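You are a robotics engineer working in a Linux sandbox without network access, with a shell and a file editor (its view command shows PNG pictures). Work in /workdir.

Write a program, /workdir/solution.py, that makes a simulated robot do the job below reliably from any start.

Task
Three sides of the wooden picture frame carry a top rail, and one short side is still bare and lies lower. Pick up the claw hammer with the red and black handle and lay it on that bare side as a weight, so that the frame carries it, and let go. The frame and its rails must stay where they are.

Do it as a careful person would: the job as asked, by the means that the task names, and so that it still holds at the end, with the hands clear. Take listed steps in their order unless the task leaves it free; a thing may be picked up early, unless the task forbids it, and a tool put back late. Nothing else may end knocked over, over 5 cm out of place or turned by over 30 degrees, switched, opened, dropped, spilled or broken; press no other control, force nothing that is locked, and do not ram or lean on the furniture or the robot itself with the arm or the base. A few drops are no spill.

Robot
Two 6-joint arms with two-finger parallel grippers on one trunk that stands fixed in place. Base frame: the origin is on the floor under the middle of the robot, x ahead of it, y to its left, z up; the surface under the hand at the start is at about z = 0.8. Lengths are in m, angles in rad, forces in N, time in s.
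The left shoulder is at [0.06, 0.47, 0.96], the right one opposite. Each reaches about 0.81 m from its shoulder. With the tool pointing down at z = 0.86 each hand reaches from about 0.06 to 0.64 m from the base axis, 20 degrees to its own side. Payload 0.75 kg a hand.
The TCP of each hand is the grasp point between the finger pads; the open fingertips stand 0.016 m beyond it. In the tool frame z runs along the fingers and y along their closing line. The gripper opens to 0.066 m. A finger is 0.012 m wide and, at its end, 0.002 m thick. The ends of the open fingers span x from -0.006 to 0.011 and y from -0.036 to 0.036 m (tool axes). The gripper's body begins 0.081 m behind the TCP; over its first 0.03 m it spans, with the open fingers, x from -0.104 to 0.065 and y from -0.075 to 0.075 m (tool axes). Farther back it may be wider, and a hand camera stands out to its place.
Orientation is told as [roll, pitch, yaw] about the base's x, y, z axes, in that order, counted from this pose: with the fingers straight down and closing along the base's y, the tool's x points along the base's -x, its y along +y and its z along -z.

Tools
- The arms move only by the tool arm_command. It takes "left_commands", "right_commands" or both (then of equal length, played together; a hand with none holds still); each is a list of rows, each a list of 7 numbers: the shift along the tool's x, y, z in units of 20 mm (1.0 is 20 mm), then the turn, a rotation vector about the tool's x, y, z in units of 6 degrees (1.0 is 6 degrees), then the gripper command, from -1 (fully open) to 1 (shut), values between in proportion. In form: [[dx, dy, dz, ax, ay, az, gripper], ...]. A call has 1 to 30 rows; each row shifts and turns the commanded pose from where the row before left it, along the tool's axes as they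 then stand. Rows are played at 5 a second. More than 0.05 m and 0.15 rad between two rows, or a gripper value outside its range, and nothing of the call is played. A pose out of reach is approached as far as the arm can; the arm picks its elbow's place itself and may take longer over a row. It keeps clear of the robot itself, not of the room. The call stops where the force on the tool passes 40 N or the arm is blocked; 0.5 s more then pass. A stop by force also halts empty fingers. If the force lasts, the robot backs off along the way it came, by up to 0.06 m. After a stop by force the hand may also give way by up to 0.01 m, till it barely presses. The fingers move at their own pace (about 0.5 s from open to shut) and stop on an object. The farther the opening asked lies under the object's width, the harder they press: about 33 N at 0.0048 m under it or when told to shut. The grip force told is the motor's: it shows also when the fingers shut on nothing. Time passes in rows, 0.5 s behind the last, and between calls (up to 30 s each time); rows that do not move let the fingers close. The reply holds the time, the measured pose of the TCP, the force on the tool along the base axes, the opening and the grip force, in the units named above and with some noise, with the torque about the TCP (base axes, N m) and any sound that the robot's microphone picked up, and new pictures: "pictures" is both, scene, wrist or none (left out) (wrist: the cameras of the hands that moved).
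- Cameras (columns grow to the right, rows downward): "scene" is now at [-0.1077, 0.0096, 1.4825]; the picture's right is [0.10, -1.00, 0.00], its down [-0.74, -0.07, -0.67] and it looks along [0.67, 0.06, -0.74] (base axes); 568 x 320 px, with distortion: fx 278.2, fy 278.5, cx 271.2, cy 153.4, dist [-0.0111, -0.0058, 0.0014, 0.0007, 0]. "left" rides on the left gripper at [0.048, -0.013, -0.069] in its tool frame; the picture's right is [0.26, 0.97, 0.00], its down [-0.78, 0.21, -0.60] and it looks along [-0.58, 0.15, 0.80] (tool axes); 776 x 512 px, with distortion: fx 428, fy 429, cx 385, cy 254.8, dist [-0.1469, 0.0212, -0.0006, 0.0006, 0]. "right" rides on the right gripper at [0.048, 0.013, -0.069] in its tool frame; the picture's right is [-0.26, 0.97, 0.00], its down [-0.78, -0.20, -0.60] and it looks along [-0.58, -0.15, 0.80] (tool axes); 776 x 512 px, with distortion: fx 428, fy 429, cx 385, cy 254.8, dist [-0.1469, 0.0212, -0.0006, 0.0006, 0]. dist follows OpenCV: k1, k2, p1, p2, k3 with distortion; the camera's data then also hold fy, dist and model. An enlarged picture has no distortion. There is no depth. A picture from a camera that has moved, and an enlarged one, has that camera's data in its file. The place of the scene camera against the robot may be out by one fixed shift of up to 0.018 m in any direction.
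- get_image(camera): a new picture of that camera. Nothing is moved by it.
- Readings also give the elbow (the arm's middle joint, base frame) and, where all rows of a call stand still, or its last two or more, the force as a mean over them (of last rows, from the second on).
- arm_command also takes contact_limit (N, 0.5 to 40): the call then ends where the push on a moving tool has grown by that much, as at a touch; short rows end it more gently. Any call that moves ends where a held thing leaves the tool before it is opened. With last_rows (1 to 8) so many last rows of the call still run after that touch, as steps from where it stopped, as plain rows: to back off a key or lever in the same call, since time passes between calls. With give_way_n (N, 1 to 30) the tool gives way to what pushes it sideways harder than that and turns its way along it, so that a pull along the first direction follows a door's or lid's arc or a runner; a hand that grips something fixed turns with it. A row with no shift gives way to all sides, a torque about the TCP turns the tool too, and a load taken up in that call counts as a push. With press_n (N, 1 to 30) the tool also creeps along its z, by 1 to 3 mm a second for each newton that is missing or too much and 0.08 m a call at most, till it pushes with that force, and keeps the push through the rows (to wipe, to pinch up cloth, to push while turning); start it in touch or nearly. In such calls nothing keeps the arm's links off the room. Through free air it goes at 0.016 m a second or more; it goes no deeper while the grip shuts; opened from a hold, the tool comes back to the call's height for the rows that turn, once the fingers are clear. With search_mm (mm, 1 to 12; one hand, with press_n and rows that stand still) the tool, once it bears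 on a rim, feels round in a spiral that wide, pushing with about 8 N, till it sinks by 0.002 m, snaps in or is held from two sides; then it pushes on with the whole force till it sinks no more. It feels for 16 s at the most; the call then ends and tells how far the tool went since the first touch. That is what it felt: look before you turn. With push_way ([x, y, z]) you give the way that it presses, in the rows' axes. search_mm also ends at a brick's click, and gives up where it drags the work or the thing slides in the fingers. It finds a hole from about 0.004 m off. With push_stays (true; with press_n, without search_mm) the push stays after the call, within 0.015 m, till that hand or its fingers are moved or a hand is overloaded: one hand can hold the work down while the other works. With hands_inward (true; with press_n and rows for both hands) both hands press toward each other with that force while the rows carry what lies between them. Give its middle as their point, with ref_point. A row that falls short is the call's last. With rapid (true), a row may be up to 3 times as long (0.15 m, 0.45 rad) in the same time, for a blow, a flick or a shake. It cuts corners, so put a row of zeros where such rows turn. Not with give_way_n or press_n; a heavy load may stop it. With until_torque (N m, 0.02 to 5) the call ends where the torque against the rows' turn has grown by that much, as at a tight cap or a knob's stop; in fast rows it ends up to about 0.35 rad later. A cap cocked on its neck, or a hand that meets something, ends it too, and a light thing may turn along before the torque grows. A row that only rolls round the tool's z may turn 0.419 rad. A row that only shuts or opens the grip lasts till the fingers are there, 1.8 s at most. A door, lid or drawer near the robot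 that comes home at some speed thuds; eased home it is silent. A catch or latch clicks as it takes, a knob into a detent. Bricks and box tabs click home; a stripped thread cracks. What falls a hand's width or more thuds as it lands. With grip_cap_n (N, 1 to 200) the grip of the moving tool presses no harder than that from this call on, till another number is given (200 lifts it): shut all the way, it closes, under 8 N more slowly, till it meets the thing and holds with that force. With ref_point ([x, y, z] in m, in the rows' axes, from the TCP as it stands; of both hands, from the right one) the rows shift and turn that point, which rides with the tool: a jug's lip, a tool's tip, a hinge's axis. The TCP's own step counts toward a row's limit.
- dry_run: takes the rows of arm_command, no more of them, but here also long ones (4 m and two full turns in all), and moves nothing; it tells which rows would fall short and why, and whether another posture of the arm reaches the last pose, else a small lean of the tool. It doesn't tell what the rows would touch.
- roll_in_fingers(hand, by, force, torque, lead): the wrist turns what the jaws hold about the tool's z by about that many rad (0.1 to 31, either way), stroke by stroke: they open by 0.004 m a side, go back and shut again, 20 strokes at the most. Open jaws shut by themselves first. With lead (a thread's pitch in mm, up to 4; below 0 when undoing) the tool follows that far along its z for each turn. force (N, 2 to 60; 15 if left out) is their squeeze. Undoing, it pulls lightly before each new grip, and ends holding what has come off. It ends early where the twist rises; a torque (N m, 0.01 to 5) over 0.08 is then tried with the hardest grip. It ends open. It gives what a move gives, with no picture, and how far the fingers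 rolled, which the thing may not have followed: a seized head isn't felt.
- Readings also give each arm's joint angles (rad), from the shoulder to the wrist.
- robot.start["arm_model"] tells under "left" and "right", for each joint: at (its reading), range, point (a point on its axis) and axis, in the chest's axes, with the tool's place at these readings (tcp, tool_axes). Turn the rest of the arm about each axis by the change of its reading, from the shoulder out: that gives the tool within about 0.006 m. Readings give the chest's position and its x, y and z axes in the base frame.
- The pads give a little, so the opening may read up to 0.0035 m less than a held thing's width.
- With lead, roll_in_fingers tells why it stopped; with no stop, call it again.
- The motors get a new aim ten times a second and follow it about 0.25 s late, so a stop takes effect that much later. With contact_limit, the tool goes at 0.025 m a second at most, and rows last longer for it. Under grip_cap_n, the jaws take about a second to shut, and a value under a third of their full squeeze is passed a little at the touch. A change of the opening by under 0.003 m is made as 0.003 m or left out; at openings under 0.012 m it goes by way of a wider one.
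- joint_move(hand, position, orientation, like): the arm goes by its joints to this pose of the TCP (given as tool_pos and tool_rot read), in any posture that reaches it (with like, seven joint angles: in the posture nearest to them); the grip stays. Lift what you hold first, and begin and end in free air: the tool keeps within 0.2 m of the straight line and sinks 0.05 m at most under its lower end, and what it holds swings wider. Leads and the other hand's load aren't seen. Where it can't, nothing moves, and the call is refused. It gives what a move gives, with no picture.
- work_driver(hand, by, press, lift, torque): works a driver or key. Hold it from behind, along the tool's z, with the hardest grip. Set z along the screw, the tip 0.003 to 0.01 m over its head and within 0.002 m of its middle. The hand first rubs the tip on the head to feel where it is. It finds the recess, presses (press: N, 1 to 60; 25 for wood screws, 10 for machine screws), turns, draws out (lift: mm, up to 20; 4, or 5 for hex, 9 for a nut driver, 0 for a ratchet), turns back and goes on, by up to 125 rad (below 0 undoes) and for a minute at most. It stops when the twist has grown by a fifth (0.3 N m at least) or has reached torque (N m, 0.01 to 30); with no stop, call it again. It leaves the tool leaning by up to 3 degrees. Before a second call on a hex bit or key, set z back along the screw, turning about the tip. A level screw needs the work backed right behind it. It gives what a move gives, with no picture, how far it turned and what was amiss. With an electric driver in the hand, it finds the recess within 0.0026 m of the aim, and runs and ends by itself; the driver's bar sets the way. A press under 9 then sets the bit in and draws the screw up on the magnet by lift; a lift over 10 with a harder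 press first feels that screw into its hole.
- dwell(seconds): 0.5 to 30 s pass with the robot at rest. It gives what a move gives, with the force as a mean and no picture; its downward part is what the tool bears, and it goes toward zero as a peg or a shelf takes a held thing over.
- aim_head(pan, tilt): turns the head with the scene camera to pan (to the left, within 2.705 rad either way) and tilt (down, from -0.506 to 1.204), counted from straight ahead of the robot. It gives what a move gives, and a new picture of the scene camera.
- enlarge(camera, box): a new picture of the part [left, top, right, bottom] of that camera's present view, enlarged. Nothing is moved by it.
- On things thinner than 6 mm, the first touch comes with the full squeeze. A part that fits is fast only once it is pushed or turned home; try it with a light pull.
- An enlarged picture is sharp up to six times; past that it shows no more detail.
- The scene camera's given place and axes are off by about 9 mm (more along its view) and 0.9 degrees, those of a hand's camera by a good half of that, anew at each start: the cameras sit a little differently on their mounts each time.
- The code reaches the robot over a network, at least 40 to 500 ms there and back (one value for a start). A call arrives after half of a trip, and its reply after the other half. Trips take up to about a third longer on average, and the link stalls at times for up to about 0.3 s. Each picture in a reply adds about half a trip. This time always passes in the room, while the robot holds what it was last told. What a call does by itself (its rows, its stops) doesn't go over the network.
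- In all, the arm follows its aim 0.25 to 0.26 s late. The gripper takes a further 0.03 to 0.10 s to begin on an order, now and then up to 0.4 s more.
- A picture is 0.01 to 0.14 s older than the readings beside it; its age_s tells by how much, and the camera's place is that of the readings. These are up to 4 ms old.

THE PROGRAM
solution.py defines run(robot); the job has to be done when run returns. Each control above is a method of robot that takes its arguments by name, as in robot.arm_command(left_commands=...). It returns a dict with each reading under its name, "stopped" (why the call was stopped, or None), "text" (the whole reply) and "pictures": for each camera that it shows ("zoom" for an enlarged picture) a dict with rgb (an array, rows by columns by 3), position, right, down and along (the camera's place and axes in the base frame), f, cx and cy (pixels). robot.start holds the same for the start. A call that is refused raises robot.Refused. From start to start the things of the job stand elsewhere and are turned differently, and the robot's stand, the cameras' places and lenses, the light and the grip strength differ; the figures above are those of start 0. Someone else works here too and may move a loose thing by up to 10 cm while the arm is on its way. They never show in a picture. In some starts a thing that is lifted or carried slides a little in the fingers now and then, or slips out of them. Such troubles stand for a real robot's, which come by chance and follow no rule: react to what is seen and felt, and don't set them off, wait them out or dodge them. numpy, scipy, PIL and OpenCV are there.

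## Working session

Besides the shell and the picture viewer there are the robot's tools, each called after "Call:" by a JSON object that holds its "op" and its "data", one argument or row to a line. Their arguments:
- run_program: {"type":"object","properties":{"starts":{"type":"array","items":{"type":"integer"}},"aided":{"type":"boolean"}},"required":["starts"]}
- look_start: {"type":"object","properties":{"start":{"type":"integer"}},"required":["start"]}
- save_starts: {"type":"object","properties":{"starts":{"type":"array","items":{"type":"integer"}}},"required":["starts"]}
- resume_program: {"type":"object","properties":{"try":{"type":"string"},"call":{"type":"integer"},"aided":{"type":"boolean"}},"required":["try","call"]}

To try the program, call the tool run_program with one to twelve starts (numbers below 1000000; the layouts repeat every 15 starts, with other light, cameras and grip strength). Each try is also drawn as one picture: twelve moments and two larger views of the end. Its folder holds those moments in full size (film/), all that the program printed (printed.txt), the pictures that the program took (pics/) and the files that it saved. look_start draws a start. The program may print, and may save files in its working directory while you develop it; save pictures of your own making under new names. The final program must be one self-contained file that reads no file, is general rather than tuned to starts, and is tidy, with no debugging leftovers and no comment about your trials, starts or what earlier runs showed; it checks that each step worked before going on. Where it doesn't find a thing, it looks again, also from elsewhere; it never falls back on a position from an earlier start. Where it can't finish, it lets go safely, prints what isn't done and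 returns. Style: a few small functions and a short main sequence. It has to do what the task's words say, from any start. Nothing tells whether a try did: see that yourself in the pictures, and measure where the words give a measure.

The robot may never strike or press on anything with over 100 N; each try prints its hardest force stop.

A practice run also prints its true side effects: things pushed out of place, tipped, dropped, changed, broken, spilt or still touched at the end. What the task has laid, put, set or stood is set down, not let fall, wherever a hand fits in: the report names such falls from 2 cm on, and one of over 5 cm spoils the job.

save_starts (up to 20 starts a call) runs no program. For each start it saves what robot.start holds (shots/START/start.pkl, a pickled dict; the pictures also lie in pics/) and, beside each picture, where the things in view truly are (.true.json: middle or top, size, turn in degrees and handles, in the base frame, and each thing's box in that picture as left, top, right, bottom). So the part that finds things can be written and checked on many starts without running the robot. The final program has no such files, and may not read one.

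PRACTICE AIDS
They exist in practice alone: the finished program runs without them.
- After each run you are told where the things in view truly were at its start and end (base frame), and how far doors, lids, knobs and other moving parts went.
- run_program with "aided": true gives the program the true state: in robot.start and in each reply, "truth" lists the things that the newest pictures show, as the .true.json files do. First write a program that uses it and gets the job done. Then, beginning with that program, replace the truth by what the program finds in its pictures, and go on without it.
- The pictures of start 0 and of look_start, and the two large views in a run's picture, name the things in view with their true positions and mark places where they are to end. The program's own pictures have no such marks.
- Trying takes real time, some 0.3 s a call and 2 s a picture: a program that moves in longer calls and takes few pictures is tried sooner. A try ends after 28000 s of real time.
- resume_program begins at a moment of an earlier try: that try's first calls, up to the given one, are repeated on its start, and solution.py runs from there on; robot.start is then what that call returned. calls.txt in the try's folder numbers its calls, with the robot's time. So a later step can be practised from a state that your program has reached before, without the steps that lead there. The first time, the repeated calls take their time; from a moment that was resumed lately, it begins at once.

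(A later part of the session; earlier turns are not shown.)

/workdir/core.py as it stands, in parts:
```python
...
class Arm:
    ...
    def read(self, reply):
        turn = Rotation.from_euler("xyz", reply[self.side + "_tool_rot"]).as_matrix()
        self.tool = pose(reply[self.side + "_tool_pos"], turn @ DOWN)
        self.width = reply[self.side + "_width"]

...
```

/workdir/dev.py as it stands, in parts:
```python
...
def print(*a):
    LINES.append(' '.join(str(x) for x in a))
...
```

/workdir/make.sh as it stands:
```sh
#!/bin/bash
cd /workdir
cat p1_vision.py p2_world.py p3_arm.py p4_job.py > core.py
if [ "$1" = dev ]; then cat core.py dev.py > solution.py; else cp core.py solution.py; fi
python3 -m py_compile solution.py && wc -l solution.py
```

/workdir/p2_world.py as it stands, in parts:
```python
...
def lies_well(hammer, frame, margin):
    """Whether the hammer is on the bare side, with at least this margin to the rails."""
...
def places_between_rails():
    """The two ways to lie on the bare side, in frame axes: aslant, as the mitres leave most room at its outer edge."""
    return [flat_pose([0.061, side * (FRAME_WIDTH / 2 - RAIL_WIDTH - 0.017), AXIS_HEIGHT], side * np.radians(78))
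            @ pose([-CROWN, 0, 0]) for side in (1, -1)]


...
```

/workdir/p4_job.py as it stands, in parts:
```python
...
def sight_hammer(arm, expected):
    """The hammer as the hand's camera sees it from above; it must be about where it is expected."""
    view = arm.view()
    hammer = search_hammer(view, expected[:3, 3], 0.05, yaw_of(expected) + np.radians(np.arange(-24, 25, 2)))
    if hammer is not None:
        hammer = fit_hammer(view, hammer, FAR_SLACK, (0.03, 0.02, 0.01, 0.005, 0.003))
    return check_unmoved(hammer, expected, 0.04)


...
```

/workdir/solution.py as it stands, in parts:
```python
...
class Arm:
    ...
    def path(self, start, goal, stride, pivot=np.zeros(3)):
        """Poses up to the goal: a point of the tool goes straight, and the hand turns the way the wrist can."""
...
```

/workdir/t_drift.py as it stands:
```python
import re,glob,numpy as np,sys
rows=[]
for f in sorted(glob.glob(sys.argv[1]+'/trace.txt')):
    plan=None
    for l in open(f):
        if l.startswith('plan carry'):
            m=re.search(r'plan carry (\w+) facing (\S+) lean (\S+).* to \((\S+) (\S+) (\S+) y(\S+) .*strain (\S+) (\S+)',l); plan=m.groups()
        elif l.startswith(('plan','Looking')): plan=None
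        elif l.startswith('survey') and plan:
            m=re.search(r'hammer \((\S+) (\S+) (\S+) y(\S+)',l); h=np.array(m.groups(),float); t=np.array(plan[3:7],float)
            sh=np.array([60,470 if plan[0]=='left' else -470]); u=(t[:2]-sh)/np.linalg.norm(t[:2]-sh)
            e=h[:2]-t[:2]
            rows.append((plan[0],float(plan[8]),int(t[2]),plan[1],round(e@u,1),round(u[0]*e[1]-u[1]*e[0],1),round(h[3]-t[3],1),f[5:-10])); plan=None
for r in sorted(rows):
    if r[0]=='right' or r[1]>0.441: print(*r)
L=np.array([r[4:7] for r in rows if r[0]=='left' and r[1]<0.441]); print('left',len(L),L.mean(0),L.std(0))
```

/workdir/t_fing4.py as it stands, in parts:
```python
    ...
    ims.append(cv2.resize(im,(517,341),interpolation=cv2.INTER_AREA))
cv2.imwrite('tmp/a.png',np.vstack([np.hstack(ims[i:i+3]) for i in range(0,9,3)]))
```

Call:
{"op": "run_program", "data": {
  "starts": [108,109,110,111,112,113,114,122]
}}

```text
start 108: the program ran to its end; ended at 155 s after 132 calls; force stops 0; side effects: none; picture: runs/020_start108/film.png
truly, at the start (base frame, m): claw hammer middle [0.461, -0.092, 0.813], turned -5.0 degrees; frame front side top [0.271, 0.266, 0.813], turned -92.0 degrees; long mitred rail middle [0.513, 0.065, 0.819], turned -2.0 degrees; picture frame middle [0.526, 0.255, 0.806], turned -90.0 degrees; long mitred rail middle [0.538, 0.443, 0.819], turned 177.0 degrees; front paper clamp middle [0.581, -0.41, 0.819], turned to -0.0 degrees (shut 0.0, open 70.0)
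truly, at the end (base frame, m): claw hammer middle [0.254, 0.245, 0.826], turned 75.0 degrees; frame front side top [0.271, 0.266, 0.813], turned -92.0 degrees; sheet sander switch middle [0.531, -0.513, 0.969], slid to 0.0 (shut 0.0, open 0.01); pliers middle [0.285, -0.52, 0.808], turned -52.0 degrees; knotty offcut middle [0.27, 0.605, 0.806], turned -89.0 degrees; belt sander plug middle [0.343, 0.708, 0.812], turned 162.0 degrees; rear paper clamp middle [0.47, -0.553, 0.819], turned to -0.0 degrees (shut 0.0, open 70.0); sheet sander middle [0.525, -0.52, 0.883], turned 52.0 degrees; long mitred rail middle [0.538, 0.443, 0.819], turned 177.0 degrees; belt sander cord middle [0.46, 0.781, 0.809]; front paper clamp middle [0.581, -0.41, 0.819], turned to -0.0 degrees (shut 0.0, open 70.0)
truly, parts that move: front paper clamp turns from 0 (shut) to 70 (open) degrees: -0 at the start, -0 to -0 on the way, -0 at the end; rear paper clamp turns from 0 (shut) to 70 (open) degrees: -0 at the start, -0 to -0 on the way, -0 at the end; sheet sander switch slides from 0 (shut) to 10 (open) mm: 0 at the start, 0 to 0 on the way, 0 at the end
plan drag right facing 1 lean 0.30 along -0.14 to (469 -167 813 y-5.5 p-0.0) strain 0.480 0.440 over -0.015
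plan carry right facing 1 lean 0.49 along -0.00 to (274 126 834 y82.5 p-0.0) strain 0.450 0.542 over -0.019
plan carry left facing -1 lean 0.30 along 0.00 to (284 328 826 y75.4 p0.0) strain 0.440 0.440 over -0.030
Done: the hammer lies on the frame's bare side.

start 109: the program ran to its end; ended at 128 s after 110 calls; force stops 0; side effects: none; picture: runs/020_start109/film.png
truly, at the start (base frame, m): claw hammer middle [0.356, -0.229, 0.813], turned -109.0 degrees; frame front side top [0.271, 0.216, 0.813], turned -92.0 degrees; long mitred rail middle [0.513, 0.015, 0.819], turned -2.0 degrees; picture frame middle [0.526, 0.205, 0.806], turned -90.0 degrees; sheet sander switch middle [0.531, -0.563, 0.969], slid to 0.0 (shut 0.0, open 0.01); long mitred rail middle [0.538, 0.393, 0.819], turned 177.0 degrees; front paper clamp middle [0.581, -0.46, 0.819], turned to -0.0 degrees (shut 0.0, open 70.0); sheet sander middle [0.525, -0.57, 0.883], turned 52.0 degrees; pliers middle [0.284, -0.57, 0.808], turned -52.0 degrees
truly, at the end (base frame, m): claw hammer middle [0.266, 0.239, 0.826], turned -80.0 degrees; frame front side top [0.271, 0.215, 0.813], turned -92.0 degrees; sheet sander switch middle [0.531, -0.563, 0.969], slid to 0.0 (shut 0.0, open 0.01); pliers middle [0.284, -0.57, 0.808], turned -52.0 degrees; knotty offcut middle [0.27, 0.555, 0.806], turned -89.0 degrees; belt sander plug middle [0.343, 0.657, 0.812], turned 162.0 degrees; rear paper clamp middle [0.469, -0.603, 0.819], turned to -0.0 degrees (shut 0.0, open 70.0); sheet sander middle [0.525, -0.57, 0.883], turned 52.0 degrees; belt sander cord middle [0.46, 0.731, 0.809]; black dust bag middle [0.266, 0.842, 0.819]; long mitred rail middle [0.538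, 0.393, 0.819], turned 177.0 degrees; front paper clamp middle [0.581, -0.46, 0.819], turned to -0.0 degrees (shut 0.0, open 70.0)
truly, parts that move: sheet sander switch slides from 0 (shut) to 10 (open) mm: 0 at the start, 0 to 0 on the way, 0 at the end; front paper clamp turns from 0 (shut) to 70 (open) degrees: -0 at the start, -0 to -0 on the way, -0 at the end; rear paper clamp turns from 0 (shut) to 70 (open) degrees: -0 at the start, -0 to -0 on the way, -0 at the end
plan carry right facing -1 lean 0.49 along 0.00 to (293 87 839 y-89.7 p-0.0) strain 0.440 0.519 over -0.030
plan carry left facing 1 lean 0.30 along -0.00 to (274 146 826 y-80.7 p0.0) strain 0.440 0.440 over -0.030
Done: the hammer lies on the frame's bare side.

start 110: the program ran to its end; ended at 178 s after 129 calls; force stops 0; side effects: none; picture: runs/020_start110/film.png
truly, at the start (base frame, m): claw hammer middle [0.332, -0.246, 0.813], turned -93.0 degrees; frame front side top [0.321, 0.216, 0.813], turned -92.0 degrees; long mitred rail middle [0.563, 0.015, 0.819], turned -2.0 degrees; picture frame middle [0.576, 0.205, 0.806], turned -90.0 degrees; pliers middle [0.335, -0.57, 0.808], turned -52.0 degrees; sheet sander middle [0.575, -0.57, 0.883], turned 52.0 degrees; front paper clamp middle [0.631, -0.46, 0.819], turned to -0.0 degrees (shut 0.0, open 70.0); rear paper clamp middle [0.52, -0.603, 0.819], turned to -0.0 degrees (shut 0.0, open 70.0); long mitred rail middle [0.588, 0.393, 0.819], turned 177.0 degrees
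truly, at the end (base frame, m): claw hammer middle [0.303, 0.196, 0.826], turned 76.0 degrees; frame front side top [0.322, 0.215, 0.813], turned -92.0 degrees; pliers middle [0.335, -0.57, 0.808], turned -52.0 degrees; knotty offcut middle [0.32, 0.555, 0.806], turned -89.0 degrees; sheet sander switch middle [0.581, -0.563, 0.969], slid to 0.0 (shut 0.0, open 0.01); belt sander plug middle [0.393, 0.658, 0.812], turned 162.0 degrees; rear paper clamp middle [0.52, -0.603, 0.819], turned to -0.0 degrees (shut 0.0, open 70.0); sheet sander middle [0.575, -0.57, 0.883], turned 52.0 degrees; black dust bag middle [0.316, 0.842, 0.819]; belt sander cord middle [0.51, 0.731, 0.809]
truly, parts that move: front paper clamp turns from 0 (shut) to 70 (open) degrees: -0 at the start, -0 to -0 on the way, -0 at the end; rear paper clamp turns from 0 (shut) to 70 (open) degrees: -0 at the start, -0 to -0 on the way, -0 at the end; sheet sander switch slides from 0 (shut) to 10 (open) mm: 0 at the start, 0 to 0 on the way, 0 at the end
plan carry right facing 1 lean 0.49 along -0.00 to (324 77 834 y82.1 p0.0) strain 0.440 0.518 over -0.030
plan carry left facing -1 lean 0.30 along 0.00 to (335 278 826 y75.1 p0.0) strain 0.440 0.440 over -0.030
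Done: the hammer lies on the frame's bare side.

start 111: the program ran to its end; ended at 210 s after 154 calls; force stops 0; side effects: none; picture: runs/020_start111/film.png
truly, at the start (base frame, m): claw hammer middle [0.472, -0.163, 0.813], turned -46.0 degrees; frame front side top [0.271, 0.266, 0.813], turned -92.0 degrees; long mitred rail middle [0.513, 0.065, 0.819], turned -2.0 degrees; picture frame middle [0.526, 0.255, 0.806], turned -90.0 degrees; front paper clamp middle [0.581, -0.41, 0.819], turned to -0.0 degrees (shut 0.0, open 70.0); sheet sander switch middle [0.531, -0.513, 0.969], slid to 0.0 (shut 0.0, open 0.01); sheet sander middle [0.525, -0.52, 0.883], turned 52.0 degrees; pliers middle [0.284, -0.52, 0.808], turned -52.0 degrees; pencil middle [0.722, -0.25, 0.804], turned -90.0 degrees; rear paper clamp middle [0.469, -0.553, 0.819], turned to -0.0 degrees (shut 0.0, open 70.0); long mitred rail middle [0.538, 0.443, 0.819], turned 177.0 degrees
truly, at the end (base frame, m): claw hammer middle [0.254, 0.245, 0.826], turned 76.0 degrees; frame front side top [0.271, 0.266, 0.813], turned -92.0 degrees; sheet sander switch middle [0.531, -0.513, 0.969], slid to 0.0 (shut 0.0, open 0.01); pliers middle [0.284, -0.52, 0.808], turned -52.0 degrees; knotty offcut middle [0.27, 0.605, 0.806], turned -89.0 degrees; belt sander plug middle [0.343, 0.707, 0.812], turned 162.0 degrees; rear paper clamp middle [0.469, -0.553, 0.819], turned to -0.0 degrees (shut 0.0, open 70.0); sheet sander middle [0.525, -0.52, 0.883], turned 52.0 degrees; long mitred rail middle [0.538, 0.443, 0.819], turned 177.0 degrees; belt sander cord middle [0.461, 0.781, 0.809]; front paper clamp middle [0.581, -0.41, 0.819], turned to -0.0 degrees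 (shut 0.0, open 70.0)
truly, parts that move: front paper clamp turns from 0 (shut) to 70 (open) degrees: -0 at the start, -0 to -0 on the way, -0 at the end; sheet sander switch slides from 0 (shut) to 10 (open) mm: 0 at the start, 0 to 0 on the way, 0 at the end; rear paper clamp turns from 0 (shut) to 70 (open) degrees: -0 at the start, -0 to -0 on the way, -0 at the end
plan drag right facing 1 lean 0.30 along -0.00 to (463 -248 813 y-45.6 p-0.0) strain 0.516 0.450 over -0.011
plan carry right facing 1 lean 0.49 along -0.00 to (272 131 834 y82.8 p0.0) strain 0.448 0.546 over -0.015
plan carry left facing -1 lean 0.30 along 0.00 to (280 333 826 y75.8 p0.0) strain 0.440 0.440 over -0.030
Done: the hammer lies on the frame's bare side.

start 112: the program ran to its end; ended at 249 s after 172 calls; force stops 0; side effects: none; picture: runs/020_start112/film.png
truly, at the start (base frame, m): claw hammer middle [0.477, -0.231, 0.813], turned -82.0 degrees; frame front side top [0.271, 0.216, 0.813], turned -92.0 degrees; long mitred rail middle [0.513, 0.015, 0.819], turned -2.0 degrees; picture frame middle [0.526, 0.205, 0.806], turned -90.0 degrees; long mitred rail middle [0.538, 0.393, 0.819], turned 177.0 degrees
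truly, at the end (base frame, m): claw hammer middle [0.266, 0.242, 0.826], turned -80.0 degrees; frame front side top [0.272, 0.216, 0.813], turned -92.0 degrees; sheet sander switch middle [0.531, -0.563, 0.969], slid to 0.0 (shut 0.0, open 0.01); pliers middle [0.285, -0.57, 0.808], turned -52.0 degrees; knotty offcut middle [0.27, 0.555, 0.806], turned -89.0 degrees; belt sander plug middle [0.343, 0.658, 0.812], turned 162.0 degrees; rear paper clamp middle [0.47, -0.603, 0.819], turned to -0.0 degrees (shut 0.0, open 70.0); sheet sander middle [0.525, -0.57, 0.883], turned 52.0 degrees; belt sander cord middle [0.46, 0.731, 0.809]; long mitred rail middle [0.539, 0.393, 0.819], turned 177.0 degrees; black dust bag middle [0.266, 0.842, 0.819]; front paper clamp middle [0.581, -0.46, 0.819], turned to -0.0 degrees (shut 0.0, open 70.0)
truly, parts that move: sheet sander switch slides from 0 (shut) to 10 (open) mm: 0 at the start, 0 to 0 on the way, 0 at the end; rear paper clamp turns from 0 (shut) to 70 (open) degrees: -0 at the start, -0 to -0 on the way, -0 at the end; front paper clamp turns from 0 (shut) to 70 (open) degrees: -0 at the start, -0 to -0 on the way, -0 at the end
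plan carry right facing -1 lean 0.49 along 0.00 to (295 83 839 y-89.0 p0.0) strain 0.441 0.517 over -0.029
Looking again: the hammer slipped out of the fingers.
plan carry right facing -1 lean 0.49 along 0.00 to (295 83 839 y-89.0 p0.0) strain 0.443 0.517 over -0.027
Looking again: the hammer slipped out of the fingers.
plan carry right facing -1 lean 0.49 along 0.00 to (295 83 839 y-89.0 p-0.0) strain 0.450 0.517 over -0.010
Looking again: the hammer has slid in the fingers.
plan carry right facing -1 lean 0.49 along 0.00 to (295 83 839 y-89.0 p0.0) strain 0.440 0.517 over -0.030
plan carry left facing 1 lean 0.30 along -0.00 to (274 141 826 y-80.0 p0.0) strain 0.440 0.440 over -0.030
Done: the hammer lies on the frame's bare side.

start 113: the program ran to its end; ended at 164 s after 123 calls; force stops 0; side effects: none; picture: runs/020_start113/film.png
truly, at the start (base frame, m): claw hammer middle [0.458, -0.217, 0.813], turned -81.0 degrees; frame front side top [0.271, 0.216, 0.813], turned -92.0 degrees; long mitred rail middle [0.513, 0.015, 0.819], turned -2.0 degrees; front paper clamp middle [0.581, -0.46, 0.819], turned to -0.0 degrees (shut 0.0, open 70.0); picture frame middle [0.526, 0.205, 0.806], turned -90.0 degrees; sheet sander switch middle [0.531, -0.563, 0.969], slid to 0.0 (shut 0.0, open 0.01); sheet sander middle [0.525, -0.57, 0.883], turned 52.0 degrees; pliers middle [0.284, -0.57, 0.808], turned -52.0 degrees; pencil middle [0.722, -0.3, 0.804], turned -90.0 degrees; rear paper clamp middle [0.469, -0.603, 0.819], turned to -0.0 degrees (shut 0.0, open 70.0)
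truly, at the end (base frame, m): claw hammer middle [0.267, 0.24, 0.826], turned -80.0 degrees; frame front side top [0.271, 0.216, 0.813], turned -92.0 degrees; sheet sander switch middle [0.531, -0.563, 0.969], slid to 0.0 (shut 0.0, open 0.01); pliers middle [0.284, -0.57, 0.808], turned -52.0 degrees; knotty offcut middle [0.27, 0.555, 0.806], turned -89.0 degrees; belt sander plug middle [0.343, 0.657, 0.812], turned 162.0 degrees; rear paper clamp middle [0.469, -0.603, 0.819], turned to -0.0 degrees (shut 0.0, open 70.0); sheet sander middle [0.525, -0.57, 0.883], turned 52.0 degrees; belt sander cord middle [0.46, 0.731, 0.809]; black dust bag middle [0.266, 0.842, 0.819]; long mitred rail middle [0.538, 0.393, 0.819], turned 177.0 degrees; front paper clamp middle [0.581, -0.46, 0.819], turned to -0.0 degrees (shut 0.0, open 70.0)
truly, parts that move: front paper clamp turns from 0 (shut) to 70 (open) degrees: -0 at the start, -0 to -0 on the way, -0 at the end; sheet sander switch slides from 0 (shut) to 10 (open) mm: 0 at the start, 0 to 0 on the way, 0 at the end; rear paper clamp turns from 0 (shut) to 70 (open) degrees: -0 at the start, -0 to -0 on the way, -0 at the end
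plan carry right facing -1 lean 0.49 along 0.00 to (301 92 839 y-88.4 p0.0) strain 0.440 0.529 over -0.030
plan carry left facing 1 lean 0.30 along -0.00 to (280 150 826 y-79.4 p-0.0) strain 0.440 0.440 over -0.030
Done: the hammer lies on the frame's bare side.

start 114: the program ran to its end; ended at 148 s after 133 calls; force stops 0; side effects: none; picture: runs/020_start114/film.png
truly, at the start (base frame, m): claw hammer middle [0.363, -0.282, 0.813], turned -123.0 degrees; frame front side top [0.321, 0.166, 0.813], turned -92.0 degrees; long mitred rail middle [0.563, -0.035, 0.819], turned -2.0 degrees; picture frame middle [0.576, 0.155, 0.806], turned -90.0 degrees; sheet sander switch middle [0.581, -0.613, 0.969], slid to 0.0 (shut 0.0, open 0.01); pliers middle [0.335, -0.62, 0.808], turned -52.0 degrees; sheet sander middle [0.575, -0.62, 0.883], turned 52.0 degrees; front paper clamp middle [0.631, -0.51, 0.819], turned to -0.0 degrees (shut 0.0, open 70.0); rear paper clamp middle [0.52, -0.653, 0.819], turned to -0.0 degrees (shut 0.0, open 70.0); long mitred rail middle [0.588, 0.343, 0.819], turned 177.0 degrees
truly, at the end (base frame, m): claw hammer middle [0.307, 0.148, 0.826], turned 76.0 degrees; frame front side top [0.321, 0.165, 0.813], turned -92.0 degrees; pliers middle [0.335, -0.62, 0.808], turned -52.0 degrees; knotty offcut middle [0.32, 0.505, 0.806], turned -89.0 degrees; belt sander plug middle [0.393, 0.608, 0.812], turned 162.0 degrees; sheet sander switch middle [0.581, -0.613, 0.969], slid to 0.0 (shut 0.0, open 0.01); black dust bag middle [0.316, 0.792, 0.819]; rear paper clamp middle [0.52, -0.653, 0.819], turned to -0.0 degrees (shut 0.0, open 70.0); sheet sander middle [0.575, -0.62, 0.883], turned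 52.0 degrees; belt sander cord middle [0.51, 0.681, 0.809]
truly, parts that move: sheet sander switch slides from 0 (shut) to 10 (open) mm: 0 at the start, 0 to 0 on the way, 0 at the end; front paper clamp turns from 0 (shut) to 70 (open) degrees: -0 at the start, -0 to -0 on the way, -0 at the end; rear paper clamp turns from 0 (shut) to 70 (open) degrees: -0 at the start, -0 to -0 on the way, -0 at the end
plan carry right facing 1 lean 0.30 along -0.00 to (331 35 834 y83.2 p-0.0) strain 0.440 0.520 over -0.030
plan carry left facing -1 lean 0.49 along 0.00 to (338 236 826 y76.2 p-0.0) strain 0.440 0.440 over -0.030
Done: the hammer lies on the frame's bare side.

start 122: the program ran to its end; ended at 266 s after 189 calls; force stops 0; side effects: none; picture: runs/020_start122/film.png
truly, at the start (base frame, m): claw hammer middle [0.309, -0.309, 0.813], turned -88.0 degrees; frame front side top [0.321, 0.166, 0.813], turned -92.0 degrees; long mitred rail middle [0.563, -0.035, 0.819], turned -2.0 degrees; picture frame middle [0.576, 0.155, 0.806], turned -90.0 degrees; sheet sander switch middle [0.581, -0.613, 0.969], slid to 0.0 (shut 0.0, open 0.01); pliers middle [0.335, -0.62, 0.808], turned -52.0 degrees; sheet sander middle [0.575, -0.62, 0.883], turned 52.0 degrees; front paper clamp middle [0.631, -0.51, 0.819], turned to -0.0 degrees (shut 0.0, open 70.0); rear paper clamp middle [0.52, -0.653, 0.819], turned to -0.0 degrees (shut 0.0, open 70.0); long mitred rail middle [0.588, 0.343, 0.819], turned 177.0 degrees
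truly, at the end (base frame, m): claw hammer middle [0.319, 0.188, 0.826], turned -80.0 degrees; frame front side top [0.321, 0.166, 0.813], turned -92.0 degrees; knotty offcut middle [0.32, 0.505, 0.806], turned -89.0 degrees; pliers middle [0.335, -0.62, 0.808], turned -52.0 degrees; belt sander plug middle [0.393, 0.608, 0.812], turned 162.0 degrees; sheet sander switch middle [0.581, -0.613, 0.969], slid to 0.0 (shut 0.0, open 0.01); black dust bag middle [0.316, 0.792, 0.819]; rear paper clamp middle [0.52, -0.653, 0.819], turned to -0.0 degrees (shut 0.0, open 70.0); sheet sander middle [0.575, -0.62, 0.883], turned 52.0 degrees; belt sander cord middle [0.51, 0.681, 0.809]
truly, parts that move: sheet sander switch slides from 0 (shut) to 10 (open) mm: 0 at the start, 0 to 0 on the way, 0 at the end; front paper clamp turns from 0 (shut) to 70 (open) degrees: -0 at the start, -0 to -0 on the way, -0 at the end; rear paper clamp turns from 0 (shut) to 70 (open) degrees: -0 at the start, -0 to -0 on the way, -0 at the end
plan carry right facing -1 lean 0.49 along 0.00 to (328 99 826 y-80.0 p-0.0) strain 0.440 0.554 over -0.006
Looking again: the hammer has slid in the fingers.
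plan carry right facing -1 lean 0.49 along 0.00 to (328 98 826 y-79.9 p-0.0) strain 0.440 0.554 over -0.006
Looking again: the hammer slipped out of the fingers.
plan carry right facing -1 lean 0.49 along 0.00 to (348 40 839 y-89.0 p0.0) strain 0.440 0.508 over -0.020
Looking again: the hammer slipped out of the fingers.
plan carry right facing -1 lean 0.49 along 0.00 to (348 40 839 y-89.0 p0.0) strain 0.440 0.508 over -0.010
plan carry left facing 1 lean 0.49 along -0.00 to (328 98 826 y-80.0 p-0.0) strain 0.440 0.440 over -0.030
Done: the hammer lies on the frame's bare side.
```

```bash
cd /workdir && cat > t_moved.py <<'E'
import re,glob,numpy as np,sys
out=[]
for f in sorted(glob.glob('runs/01[4-8]_*/trace.txt')+glob.glob('runs/020_*/trace.txt')):
    L=open(f).read().split('\n'); h=None; st=0; seq=[]
    for l in L:
        if l.startswith('survey'): h=np.array(re.search(r'hammer \((\S+) (\S+) (\S+) y(\S+)',l).groups(),float)
        if l.startswith('anchor'): fr=np.array(re.search(r'frame \((\S+) (\S+)',l).groups(),float); h[:2]+=fr-f0
        if l.startswith('survey'): f0=np.array(re.search(r'frame \((\S+) (\S+)',l).groups(),float)
        if l.startswith('plan'): st=1
        elif st and l.startswith('fit_outline hamme'):
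            g=np.array(re.search(r'-> \((\S+) (\S+) (\S+) y(\S+)',l).groups(),float); st=0
            out.append((round(np.hypot(*(g-h)[:2])),round(((g-h)[3]+180)%360-180,1),f[5:-10],len(seq))); seq.append(1)
print(len(out),sorted(out)[-8:]); print(sorted(out,key=lambda r:abs(r[1]))[-4:])
E
python3 t_moved.py; grep -l "isn't where" runs/0*/trace.txt; python3 t_drift.py 'runs/020_*'
```

```text
174 [(20, np.float64(2.5), '020_start108', 1), (21, np.float64(-16.4), '014_start7', 11), (21, np.float64(-16.3), '014_start7', 3), (21, np.float64(-16.3), '014_start7', 6), (21, np.float64(-16.2), '014_start7', 2), (21, np.float64(-16.0), '014_start7', 12), (22, np.float64(-16.7), '014_start7', 5), (27, np.float64(2.5), '020_start108', 0)]
[(20, np.float64(-16.4), '014_start7', 13), (22, np.float64(-16.7), '014_start7', 5), (19, np.float64(-16.8), '014_start7', 7), (20, np.float64(-16.9), '014_start7', 9)]
runs/007_start3/trace.txt
runs/009_start3/trace.txt
runs/014_start7/trace.txt
right 0.508 839 -1 -5.1 2.9 -0.1 020_start122
right 0.517 839 -1 2.2 -0.1 0.0 020_start112
right 0.518 834 1 -0.9 1.8 -0.5 020_start110
right 0.519 839 -1 7.9 4.4 -1.4 020_start109
right 0.52 834 1 0.9 -1.8 -1.3 020_start114
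right 0.529 839 -1 5.6 -3.0 -2.7 020_start113
right 0.542 834 1 3.5 -0.9 -0.2 020_start108
right 0.546 834 1 -7.7 3.7 -0.8 020_start111
left 8 [-2.65  -0.475  0.3  ] [2.1330729  1.32074789 0.42426407]
```

```bash
cd /workdir && cat > t_end.py <<'E'
import sys,glob,cv2,numpy as np
ims=[]
for d in sorted(glob.glob(sys.argv[1])):
    z=sorted(glob.glob(d+'/pics/*_zoom.png'))[-int(sys.argv[2]) if len(sys.argv)>2 else -1]
    im=cv2.imread(z); im=np.clip(im*(120/im.mean()),0,255).astype(np.uint8); k=400/im.shape[1]; im=cv2.resize(im,None,fx=k,fy=k,interpolation=cv2.INTER_AREA)
    o=np.zeros((226,400,3),np.uint8); h=min(226,len(im)); o[:h]=im[:h,:400]; cv2.putText(o,d.split('start')[-1],(4,16),0,0.55,(0,255,255),2); ims.append(o)
while len(ims)%4: ims.append(ims[0]*0)
cv2.imwrite('tmp/a.png',np.vstack([np.hstack(ims[i:i+4]) for i in range(0,len(ims),4)]))
E
python3 t_end.py 'runs/020_*'
```

```text
(no output)
```

View /workdir/tmp/a.png

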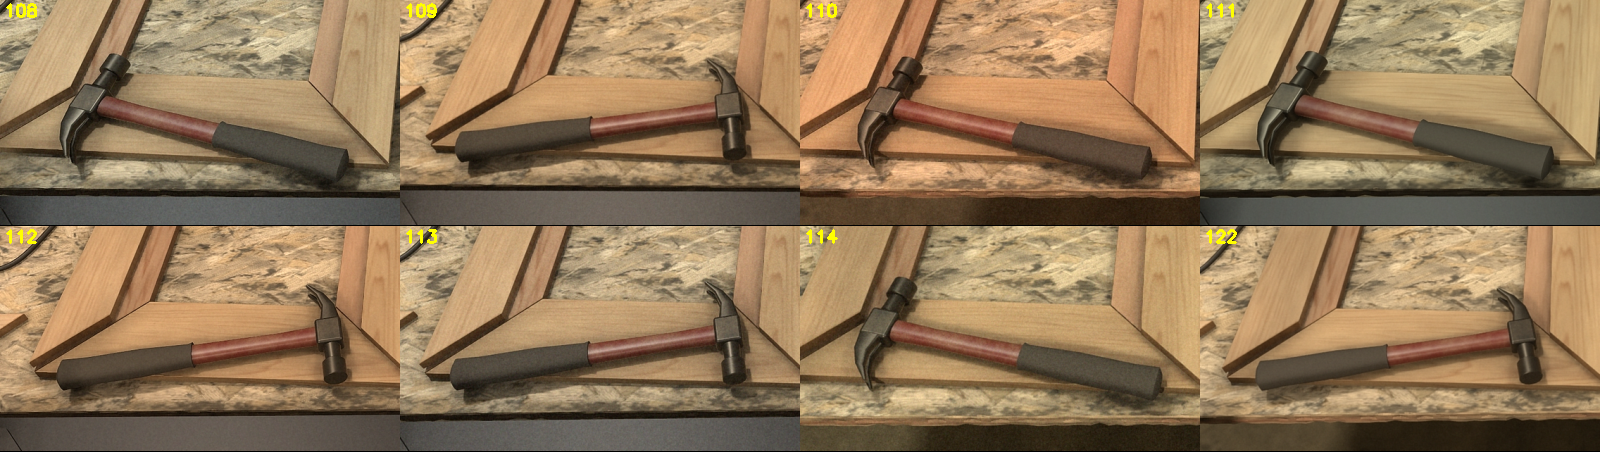

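```bash
cd /workdir && grep -E "^(survey|anchor|fit_outline|best_match|plan)" runs/020_start108/trace.txt | head -24 | cut -c1-200; for f in runs/018_*/trace.txt runs/020_*/trace.txt; do echo $f $(grep -m1 "^survey" $f | grep -o "frame ([^)]*)") $(grep -m1 "^anchor" $f| grep -o "frame ([^)]*)"); done
```

```text
fit_outline finge (356 220 1048 y179.9 p0.5) -> (357 218 1044 y179.9 p0.5) {'finger': 20}
fit_outline finge (347 -71 1016 y-179.9 p0.4) -> (348 -67 1019 y-179.7 p0.4) {'finger': 19}
best_match (516 272 813 y-3.0 p-0.0) 0.61
fit_outline frame (225 287 813 y-3.0 p0.0) -> (225 280 816 y-2.5 p0.2) {'front': 9, 'near': 8, 'far': 9, 'left': 9, 'right': 9}
best_match (545 -100 813 y-4.0 p0.0) 1.27
fit_outline hamme (545 -100 813 y-4.0 p0.0) -> (539 -103 813 y-5.5 p-0.0) {'shaft': 20, 'grip': 12, 'collar': 3, 'neck': 3, 'butt': 3}
fit_outline hamme (539 -103 813 y-5.5 p0.0) -> (539 -103 813 y-5.5 p-0.0) {'shaft': 20, 'grip': 12, 'collar': 3, 'neck': 3}
fit_outline hamme (539 -103 813 y-5.5 p0.0) -> (538 -103 813 y-5.5 p-0.0) {'shaft': 20, 'grip': 12, 'collar': 3, 'neck': 3}
survey frame (223 271 813 y-2.5 p-0.0) true None hammer (538 -103 813 y-5.5 p-0.0) 
best_match (516 272 813 y1.5 p0.0) 0.45
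fit_outline frame (225 264 813 y1.5 p0.0) -> (226 266 807 y2.2 p-1.7) {'front': 9, 'near': 8, 'far': 9, 'left': 9, 'right': 7}
anchor frame (235 264 813 y-2.5 p-0.0) true None
plan drag right facing 1 lean 0.30 along -0.14 to (469 -167 813 y-5.5 p-0.0) strain 0.480 0.440 over -0.015
best_match (576 -85 813 y-1.5 p-0.0) 1.38
fit_outline hamme (576 -85 813 y-1.5 p-0.0) -> (553 -83 818 y-3.0 p1.8) {'shaft': 19, 'grip': 11, 'collar': 3, 'neck': 3}
fit_outline hamme (553 -83 818 y-3.0 p1.8) -> (547 -86 818 y-2.3 p0.8) {'shaft': 19, 'grip': 6, 'collar': 3, 'neck': 3}
fit_outline hamme (547 -86 818 y-2.3 p0.8) -> (544 -88 818 y-2.3 p0.8) {'shaft': 18, 'grip': 6, 'collar': 3, 'neck': 3}
fit_outline hamme (544 -87 818 y-2.3 p0.8) -> (544 -88 818 y-2.4 p0.9) {'shaft': 17, 'grip': 6, 'collar': 3, 'neck': 3}
best_match (524 248 813 y-2.5 p-0.0) 0.62
fit_outline frame (233 261 813 y-2.5 p0.0) -> (235 264 813 y-2.5 p-0.0) {'front': 9, 'near': 7, 'far': 9, 'left': 9, 'right': 9}
best_match (480 -160 813 y-4.0 p0.0) 1.28
fit_outline hamme (480 -160 813 y-4.0 p0.0) -> (474 -162 813 y-5.5 p-0.0) {'shaft': 20, 'grip': 12, 'collar': 3, 'neck': 3, 'butt': 3}
fit_outline hamme (474 -162 813 y-5.5 p0.0) -> (474 -162 813 y-5.6 p-0.0) {'shaft': 20, 'grip': 12, 'collar': 3, 'neck': 3, 'butt': 3}
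fit_outline hamme (474 -162 813 y-5.6 p0.0) -> (474 -162 813 y-5.6 p-0.0) {'shaft': 20, 'grip': 12, 'collar': 3, 'neck': 3, 'butt': 3}
runs/018_start100/trace.txt frame (218 212 813 y-2.2 p0.0) frame (241 219 813 y-2.2 p0.0)
runs/018_start101/trace.txt frame (228 215 813 y-2.2 p-0.0) frame (235 216 813 y-2.2 p-0.0)
runs/018_start102/trace.txt frame (224 228 813 y-1.3 p-0.0) frame (233 221 813 y-1.3 p-0.0)
runs/018_start103/trace.txt frame (247 162 813 y-2.4 p-0.0) frame (232 158 813 y-2.4 p-0.0)
runs/018_start104/trace.txt frame (241 211 813 y-2.2 p0.0) frame (232 214 813 y-2.2 p0.0)
runs/018_start105/trace.txt frame (291 226 813 y-2.2 p0.0) frame (279 214 813 y-2.2 p0.0)
runs/018_start106/trace.txt frame (239 260 813 y-2.9 p-0.0) frame (228 258 813 y-2.9 p-0.0)
runs/018_start107/trace.txt frame (289 179 813 y-1.8 p-0.0) frame (285 166 813 y-1.8 p-0.0)
runs/020_start108/trace.txt frame (223 271 813 y-2.5 p-0.0) frame (235 264 813 y-2.5 p-0.0)
runs/020_start109/trace.txt frame (252 223 813 y-2.7 p-0.0) frame (231 213 813 y-2.7 p-0.0)
runs/020_start110/trace.txt frame (260 227 813 y-2.9 p0.0) frame (285 215 813 y-2.9 p0.0)
runs/020_start111/trace.txt frame (224 275 813 y-2.2 p-0.0) frame (232 269 813 y-2.2 p-0.0)
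runs/020_start112/trace.txt frame (251 218 813 y-2.0 p-0.0) frame (231 209 813 y-2.0 p-0.0)
runs/020_start113/trace.txt frame (211 210 813 y-1.4 p-0.0) frame (236 217 813 y-1.4 p-0.0)
runs/020_start114/trace.txt frame (285 174 813 y-1.8 p-0.0) frame (290 172 813 y-1.8 p-0.0)
runs/020_start122/trace.txt frame (290 160 813 y-2.0 p-0.0) frame (285 166 813 y-2.0 p-0.0)
```

```bash
cd /workdir && sed -i 's/\[0.061, side \* (FRAME_WIDTH/[0.065, side * (FRAME_WIDTH/' p2_world.py && sed -i 's/return check_unmoved(hammer, expected, 0.04)/return check_unmoved(hammer, expected, 0.05)/' p4_job.py && ./make.sh && grep -n "0.065, side\|expected, 0.05" solution.py; grep -n -i -E "open\(|pickle|truth|debug|start [0-9]|trial run|TODO" solution.py; grep -n "print(" solution.py; awk 'length>120' solution.py | wc -l; python3 - <<'E'
import sys; sys.path.insert(0,'/workdir'); import solution as c, numpy as np
for p in c.places_between_rails(): print(p[:3,3], c.lies_well(p,np.eye(4),0.015))
E
mkdir -p final1 && cp solution.py p*.py final1/
```

```text
826 solution.py
328:    return [flat_pose([0.065, side * (FRAME_WIDTH / 2 - RAIL_WIDTH - 0.017), AXIS_HEIGHT], side * np.radians(78))
716:    return check_unmoved(hammer, expected, 0.05)
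814:                print("Done: the hammer lies on the frame's bare side.")
825:            print(f"Looking again: {mishap}.")
826:    print("Not done: the hammer doesn't lie on the frame's bare side.")
0
[0.04982245 0.06559523 0.013     ] True
[ 0.04982245 -0.06559523  0.013     ] True
```

Call:
{"op": "run_program", "data": {
  "starts": [2010,3181,4562,5703,6844,7985,9126,10267]
}}

```text
start 2010: the program ran to its end; ended at 161 s after 132 calls; force stops 0; side effects: none; picture: runs/021_start2010/film.png
truly, at the start (base frame, m): claw hammer middle [0.38, -0.235, 0.813], turned -144.0 degrees; frame front side top [0.321, 0.216, 0.813], turned -92.0 degrees; long mitred rail middle [0.563, 0.015, 0.819], turned -2.0 degrees; picture frame middle [0.576, 0.205, 0.806], turned -90.0 degrees; front paper clamp middle [0.631, -0.46, 0.819], turned to -0.0 degrees (shut 0.0, open 70.0); sheet sander switch middle [0.581, -0.563, 0.969], slid to 0.0 (shut 0.0, open 0.01); pliers middle [0.334, -0.57, 0.808], turned -52.0 degrees; sheet sander middle [0.575, -0.57, 0.883], turned 52.0 degrees
truly, at the end (base frame, m): claw hammer middle [0.313, 0.196, 0.826], turned 77.0 degrees; frame front side top [0.321, 0.216, 0.813], turned -92.0 degrees; pliers middle [0.334, -0.57, 0.808], turned -52.0 degrees; knotty offcut middle [0.32, 0.555, 0.806], turned -89.0 degrees; sheet sander switch middle [0.581, -0.563, 0.969], slid to 0.0 (shut 0.0, open 0.01); belt sander plug middle [0.393, 0.657, 0.812], turned 162.0 degrees; rear paper clamp middle [0.519, -0.603, 0.819], turned to -0.0 degrees (shut 0.0, open 70.0); sheet sander middle [0.575, -0.57, 0.883], turned 52.0 degrees; black dust bag middle [0.316, 0.842, 0.819]; belt sander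 cord middle [0.51, 0.731, 0.809]
truly, parts that move: front paper clamp turns from 0 (shut) to 70 (open) degrees: -0 at the start, -0 to -0 on the way, -0 at the end; sheet sander switch slides from 0 (shut) to 10 (open) mm: 0 at the start, 0 to 0 on the way, 0 at the end; rear paper clamp turns from 0 (shut) to 70 (open) degrees: -0 at the start, -0 to -0 on the way, -0 at the end
Done: the hammer lies on the frame's bare side.

start 3181: the program ran to its end; ended at 136 s after 126 calls; force stops 0; side effects: none; picture: runs/021_start3181/film.png
truly, at the start (base frame, m): claw hammer middle [0.3, -0.217, 0.813], turned -89.0 degrees; frame front side top [0.271, 0.266, 0.813], turned -92.0 degrees; long mitred rail middle [0.513, 0.065, 0.819], turned -2.0 degrees; picture frame middle [0.526, 0.255, 0.806], turned -90.0 degrees; sheet sander switch middle [0.531, -0.513, 0.969], slid to 0.0 (shut 0.0, open 0.01); pliers middle [0.284, -0.52, 0.808], turned -52.0 degrees; front paper clamp middle [0.581, -0.41, 0.819], turned to -0.0 degrees (shut 0.0, open 70.0)
truly, at the end (base frame, m): claw hammer middle [0.257, 0.239, 0.826], turned 75.0 degrees; frame front side top [0.276, 0.263, 0.813], turned -92.0 degrees; sheet sander switch middle [0.531, -0.513, 0.969], slid to 0.0 (shut 0.0, open 0.01); pliers middle [0.284, -0.52, 0.808], turned -52.0 degrees; knotty offcut middle [0.27, 0.605, 0.806], turned -89.0 degrees; belt sander plug middle [0.343, 0.707, 0.812], turned 162.0 degrees; rear paper clamp middle [0.469, -0.553, 0.819], turned to -0.0 degrees (shut 0.0, open 70.0); sheet sander middle [0.525, -0.52, 0.883], turned 52.0 degrees; long mitred rail middle [0.542, 0.441, 0.819], turned 177.0 degrees; belt sander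 cord middle [0.461, 0.781, 0.809]; front paper clamp middle [0.581, -0.41, 0.819], turned to -0.0 degrees (shut 0.0, open 70.0)
truly, parts that move: sheet sander switch slides from 0 (shut) to 10 (open) mm: 0 at the start, 0 to 0 on the way, 0 at the end; front paper clamp turns from 0 (shut) to 70 (open) degrees: -0 at the start, -0 to -0 on the way, -0 at the end; rear paper clamp turns from 0 (shut) to 70 (open) degrees: -0 at the start, -0 to -0 on the way, -0 at the end
Done: the hammer lies on the frame's bare side.

start 4562: the program ran to its end; ended at 104 s after 68 calls; force stops 0; side effects: none; picture: runs/021_start4562/film.png
truly, at the start (base frame, m): claw hammer middle [0.309, -0.309, 0.813], turned -88.0 degrees; frame front side top [0.321, 0.166, 0.813], turned -92.0 degrees; long mitred rail middle [0.563, -0.035, 0.819], turned -2.0 degrees; picture frame middle [0.576, 0.155, 0.806], turned -90.0 degrees; pliers middle [0.335, -0.62, 0.808], turned -52.0 degrees; sheet sander middle [0.575, -0.62, 0.883], turned 52.0 degrees; front paper clamp middle [0.631, -0.51, 0.819], turned to -0.0 degrees (shut 0.0, open 70.0); rear paper clamp middle [0.52, -0.653, 0.819], turned to -0.0 degrees (shut 0.0, open 70.0); long mitred rail middle [0.588, 0.343, 0.819], turned 177.0 degrees; pencil middle [0.773, -0.35, 0.804], turned -90.0 degrees
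truly, at the end (base frame, m): claw hammer middle [0.322, 0.19, 0.826], turned -81.0 degrees; frame front side top [0.321, 0.166, 0.813], turned -92.0 degrees; pliers middle [0.335, -0.62, 0.808], turned -52.0 degrees; knotty offcut middle [0.32, 0.505, 0.806], turned -89.0 degrees; belt sander plug middle [0.393, 0.608, 0.812], turned 162.0 degrees; sheet sander switch middle [0.581, -0.613, 0.969], slid to 0.0 (shut 0.0, open 0.01); black dust bag middle [0.316, 0.792, 0.819]; rear paper clamp middle [0.52, -0.653, 0.819], turned to -0.0 degrees (shut 0.0, open 70.0); sheet sander middle [0.575, -0.62, 0.883], turned 52.0 degrees; belt sander cord middle [0.51, 0.681, 0.809]
truly, parts that move: front paper clamp turns from 0 (shut) to 70 (open) degrees: -0 at the start, -0 to -0 on the way, -0 at the end; rear paper clamp turns from 0 (shut) to 70 (open) degrees: -0 at the start, -0 to -0 on the way, -0 at the end; sheet sander switch slides from 0 (shut) to 10 (open) mm: 0 at the start, 0 to 0 on the way, 0 at the end
Done: the hammer lies on the frame's bare side.

start 5703: the program ran to its end; ended at 205 s after 157 calls; force stops 0; side effects: none; picture: runs/021_start5703/film.png
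truly, at the start (base frame, m): claw hammer middle [0.461, -0.092, 0.813], turned -5.0 degrees; frame front side top [0.271, 0.266, 0.813], turned -92.0 degrees; long mitred rail middle [0.513, 0.065, 0.819], turned -2.0 degrees; picture frame middle [0.526, 0.255, 0.806], turned -90.0 degrees; long mitred rail middle [0.538, 0.443, 0.819], turned 177.0 degrees; front paper clamp middle [0.581, -0.41, 0.819], turned to -0.0 degrees (shut 0.0, open 70.0)
truly, at the end (base frame, m): claw hammer middle [0.256, 0.245, 0.826], turned 75.0 degrees; frame front side top [0.271, 0.265, 0.813], turned -92.0 degrees; sheet sander switch middle [0.531, -0.513, 0.969], slid to 0.0 (shut 0.0, open 0.01); pliers middle [0.285, -0.52, 0.808], turned -52.0 degrees; knotty offcut middle [0.27, 0.605, 0.806], turned -89.0 degrees; belt sander plug middle [0.343, 0.708, 0.812], turned 162.0 degrees; rear paper clamp middle [0.47, -0.553, 0.819], turned to -0.0 degrees (shut 0.0, open 70.0); sheet sander middle [0.525, -0.52, 0.883], turned 52.0 degrees; long mitred rail middle [0.538, 0.443, 0.819], turned 177.0 degrees; belt sander cord middle [0.46, 0.781, 0.809]
truly, parts that move: front paper clamp turns from 0 (shut) to 70 (open) degrees: -0 at the start, -0 to -0 on the way, -0 at the end; rear paper clamp turns from 0 (shut) to 70 (open) degrees: -0 at the start, -0 to -0 on the way, -0 at the end; sheet sander switch slides from 0 (shut) to 10 (open) mm: 0 at the start, 0 to 0 on the way, 0 at the end
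Looking again: the hammer has slid in the fingers.
Done: the hammer lies on the frame's bare side.

start 6844: the program ran to its end; ended at 118 s after 107 calls; force stops 0; side effects: none; picture: runs/021_start6844/film.png
truly, at the start (base frame, m): claw hammer middle [0.356, -0.229, 0.813], turned -109.0 degrees; frame front side top [0.271, 0.216, 0.813], turned -92.0 degrees; long mitred rail middle [0.513, 0.015, 0.819], turned -2.0 degrees; picture frame middle [0.526, 0.205, 0.806], turned -90.0 degrees; front paper clamp middle [0.581, -0.46, 0.819], turned to -0.0 degrees (shut 0.0, open 70.0); sheet sander switch middle [0.531, -0.563, 0.969], slid to 0.0 (shut 0.0, open 0.01); sheet sander middle [0.525, -0.57, 0.883], turned 52.0 degrees; long mitred rail middle [0.538, 0.393, 0.819], turned 177.0 degrees; pliers middle [0.284, -0.57, 0.808], turned -52.0 degrees; pencil middle [0.722, -0.3, 0.804], turned -90.0 degrees
truly, at the end (base frame, m): claw hammer middle [0.272, 0.237, 0.826], turned -81.0 degrees; frame front side top [0.271, 0.216, 0.813], turned -92.0 degrees; sheet sander switch middle [0.531, -0.563, 0.969], slid to 0.0 (shut 0.0, open 0.01); pliers middle [0.284, -0.57, 0.808], turned -52.0 degrees; knotty offcut middle [0.27, 0.555, 0.806], turned -89.0 degrees; belt sander plug middle [0.343, 0.657, 0.812], turned 162.0 degrees; rear paper clamp middle [0.469, -0.603, 0.819], turned to -0.0 degrees (shut 0.0, open 70.0); sheet sander middle [0.525, -0.57, 0.883], turned 52.0 degrees; belt sander cord middle [0.46, 0.731, 0.809]; black dust bag middle [0.266, 0.842, 0.819]; long mitred rail middle [0.538, 0.393, 0.819], turned 177.0 degrees; front paper clamp middle [0.581, -0.46, 0.819], turned to -0.0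 degrees (shut 0.0, open 70.0)
truly, parts that move: front paper clamp turns from 0 (shut) to 70 (open) degrees: -0 at the start, -0 to -0 on the way, -0 at the end; sheet sander switch slides from 0 (shut) to 10 (open) mm: 0 at the start, 0 to 0 on the way, 0 at the end; rear paper clamp turns from 0 (shut) to 70 (open) degrees: -0 at the start, -0 to -0 on the way, -0 at the end
Done: the hammer lies on the frame's bare side.

start 7985: the program ran to its end; ended at 182 s after 148 calls; force stops 0; side effects: none; picture: runs/021_start7985/film.png
truly, at the start (base frame, m): claw hammer middle [0.332, -0.246, 0.813], turned -93.0 degrees; frame front side top [0.321, 0.216, 0.813], turned -92.0 degrees; sheet sander switch middle [0.581, -0.563, 0.969], slid to 0.0 (shut 0.0, open 0.01); front paper clamp middle [0.631, -0.46, 0.819], turned to -0.0 degrees (shut 0.0, open 70.0); sheet sander middle [0.575, -0.57, 0.883], turned 52.0 degrees; pliers middle [0.334, -0.57, 0.808], turned -52.0 degrees; long mitred rail middle [0.563, 0.015, 0.819], turned -2.0 degrees; rear paper clamp middle [0.519, -0.603, 0.819], turned to -0.0 degrees (shut 0.0, open 70.0); picture frame middle [0.576, 0.205, 0.806], turned -90.0 degrees; pencil middle [0.772, -0.3, 0.804], turned -90.0 degrees
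truly, at the end (base frame, m): claw hammer middle [0.318, 0.241, 0.826], turned -80.0 degrees; frame front side top [0.321, 0.216, 0.813], turned -92.0 degrees; pliers middle [0.334, -0.57, 0.808], turned -52.0 degrees; knotty offcut middle [0.32, 0.555, 0.806], turned -89.0 degrees; belt sander plug middle [0.393, 0.657, 0.812], turned 162.0 degrees; sheet sander switch middle [0.581, -0.563, 0.969], slid to 0.0 (shut 0.0, open 0.01); rear paper clamp middle [0.519, -0.603, 0.819], turned to -0.0 degrees (shut 0.0, open 70.0); sheet sander middle [0.575, -0.57, 0.883], turned 52.0 degrees; black dust bag middle [0.316, 0.842, 0.819]; belt sander cord middle [0.51, 0.731, 0.809]
truly, parts that move: sheet sander switch slides from 0 (shut) to 10 (open) mm: 0 at the start, 0 to 0 on the way, 0 at the end; front paper clamp turns from 0 (shut) to 70 (open) degrees: -0 at the start, -0 to -0 on the way, -0 at the end; rear paper clamp turns from 0 (shut) to 70 (open) degrees: -0 at the start, -0 to -0 on the way, -0 at the end
Looking again: the hammer slipped out of the fingers.
Looking again: the hammer slipped out of the fingers.
Done: the hammer lies on the frame's bare side.

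start 9126: the program ran to its end; ended at 178 s after 143 calls; force stops 0; side effects: none; picture: runs/021_start9126/film.png
truly, at the start (base frame, m): claw hammer middle [0.472, -0.163, 0.813], turned -46.0 degrees; frame front side top [0.271, 0.266, 0.813], turned -92.0 degrees; long mitred rail middle [0.513, 0.065, 0.819], turned -2.0 degrees; picture frame middle [0.526, 0.255, 0.806], turned -90.0 degrees; sheet sander switch middle [0.531, -0.513, 0.969], slid to 0.0 (shut 0.0, open 0.01); long mitred rail middle [0.538, 0.443, 0.819], turned 177.0 degrees; pliers middle [0.284, -0.52, 0.808], turned -52.0 degrees
truly, at the end (base frame, m): claw hammer middle [0.259, 0.243, 0.826], turned 76.0 degrees; frame front side top [0.272, 0.265, 0.813], turned -92.0 degrees; sheet sander switch middle [0.531, -0.513, 0.969], slid to 0.0 (shut 0.0, open 0.01); pliers middle [0.284, -0.52, 0.808], turned -52.0 degrees; knotty offcut middle [0.27, 0.605, 0.806], turned -89.0 degrees; belt sander plug middle [0.343, 0.707, 0.812], turned 162.0 degrees; rear paper clamp middle [0.469, -0.553, 0.819], turned to -0.0 degrees (shut 0.0, open 70.0); sheet sander middle [0.525, -0.52, 0.883], turned 52.0 degrees; long mitred rail middle [0.539, 0.443, 0.819], turned 177.0 degrees; belt sander cord middle [0.461, 0.781, 0.809]
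truly, parts that move: sheet sander switch slides from 0 (shut) to 10 (open) mm: 0 at the start, 0 to 0 on the way, 0 at the end; rear paper clamp turns from 0 (shut) to 70 (open) degrees: -0 at the start, -0 to -0 on the way, -0 at the end; front paper clamp turns from 0 (shut) to 70 (open) degrees: -0 at the start, -0 to -0 on the way, -0 at the end
Done: the hammer lies on the frame's bare side.

start 10267: the program ran to its end; ended at 138 s after 107 calls; force stops 0; side effects: none; picture: runs/021_start10267/film.png
truly, at the start (base frame, m): claw hammer middle [0.477, -0.231, 0.813], turned -82.0 degrees; frame front side top [0.271, 0.216, 0.813], turned -92.0 degrees; long mitred rail middle [0.513, 0.015, 0.819], turned -2.0 degrees; picture frame middle [0.526, 0.205, 0.806], turned -90.0 degrees; long mitred rail middle [0.538, 0.393, 0.819], turned 177.0 degrees
truly, at the end (base frame, m): claw hammer middle [0.27, 0.24, 0.826], turned -80.0 degrees; frame front side top [0.272, 0.215, 0.813], turned -92.0 degrees; sheet sander switch middle [0.531, -0.563, 0.969], slid to 0.0 (shut 0.0, open 0.01); pliers middle [0.284, -0.57, 0.808], turned -52.0 degrees; knotty offcut middle [0.27, 0.555, 0.806], turned -89.0 degrees; belt sander plug middle [0.343, 0.657, 0.812], turned 162.0 degrees; rear paper clamp middle [0.469, -0.603, 0.819], turned to -0.0 degrees (shut 0.0, open 70.0); sheet sander middle [0.525, -0.57, 0.883], turned 52.0 degrees; belt sander cord middle [0.46, 0.731, 0.809]; long mitred rail middle [0.539, 0.393, 0.819], turned 177.0 degrees; black dust bag middle [0.266, 0.842, 0.819]; front paper clamp middle [0.581, -0.46, 0.819], turned to -0.0 degrees (shut 0.0, open 70.0)
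truly, parts that move: sheet sander switch slides from 0 (shut) to 10 (open) mm: 0 at the start, 0 to 0 on the way, 0 at the end; rear paper clamp turns from 0 (shut) to 70 (open) degrees: -0 at the start, -0 to -0 on the way, -0 at the end; front paper clamp turns from 0 (shut) to 70 (open) degrees: -0 at the start, -0 to -0 on the way, -0 at the end
Done: the hammer lies on the frame's bare side.
```

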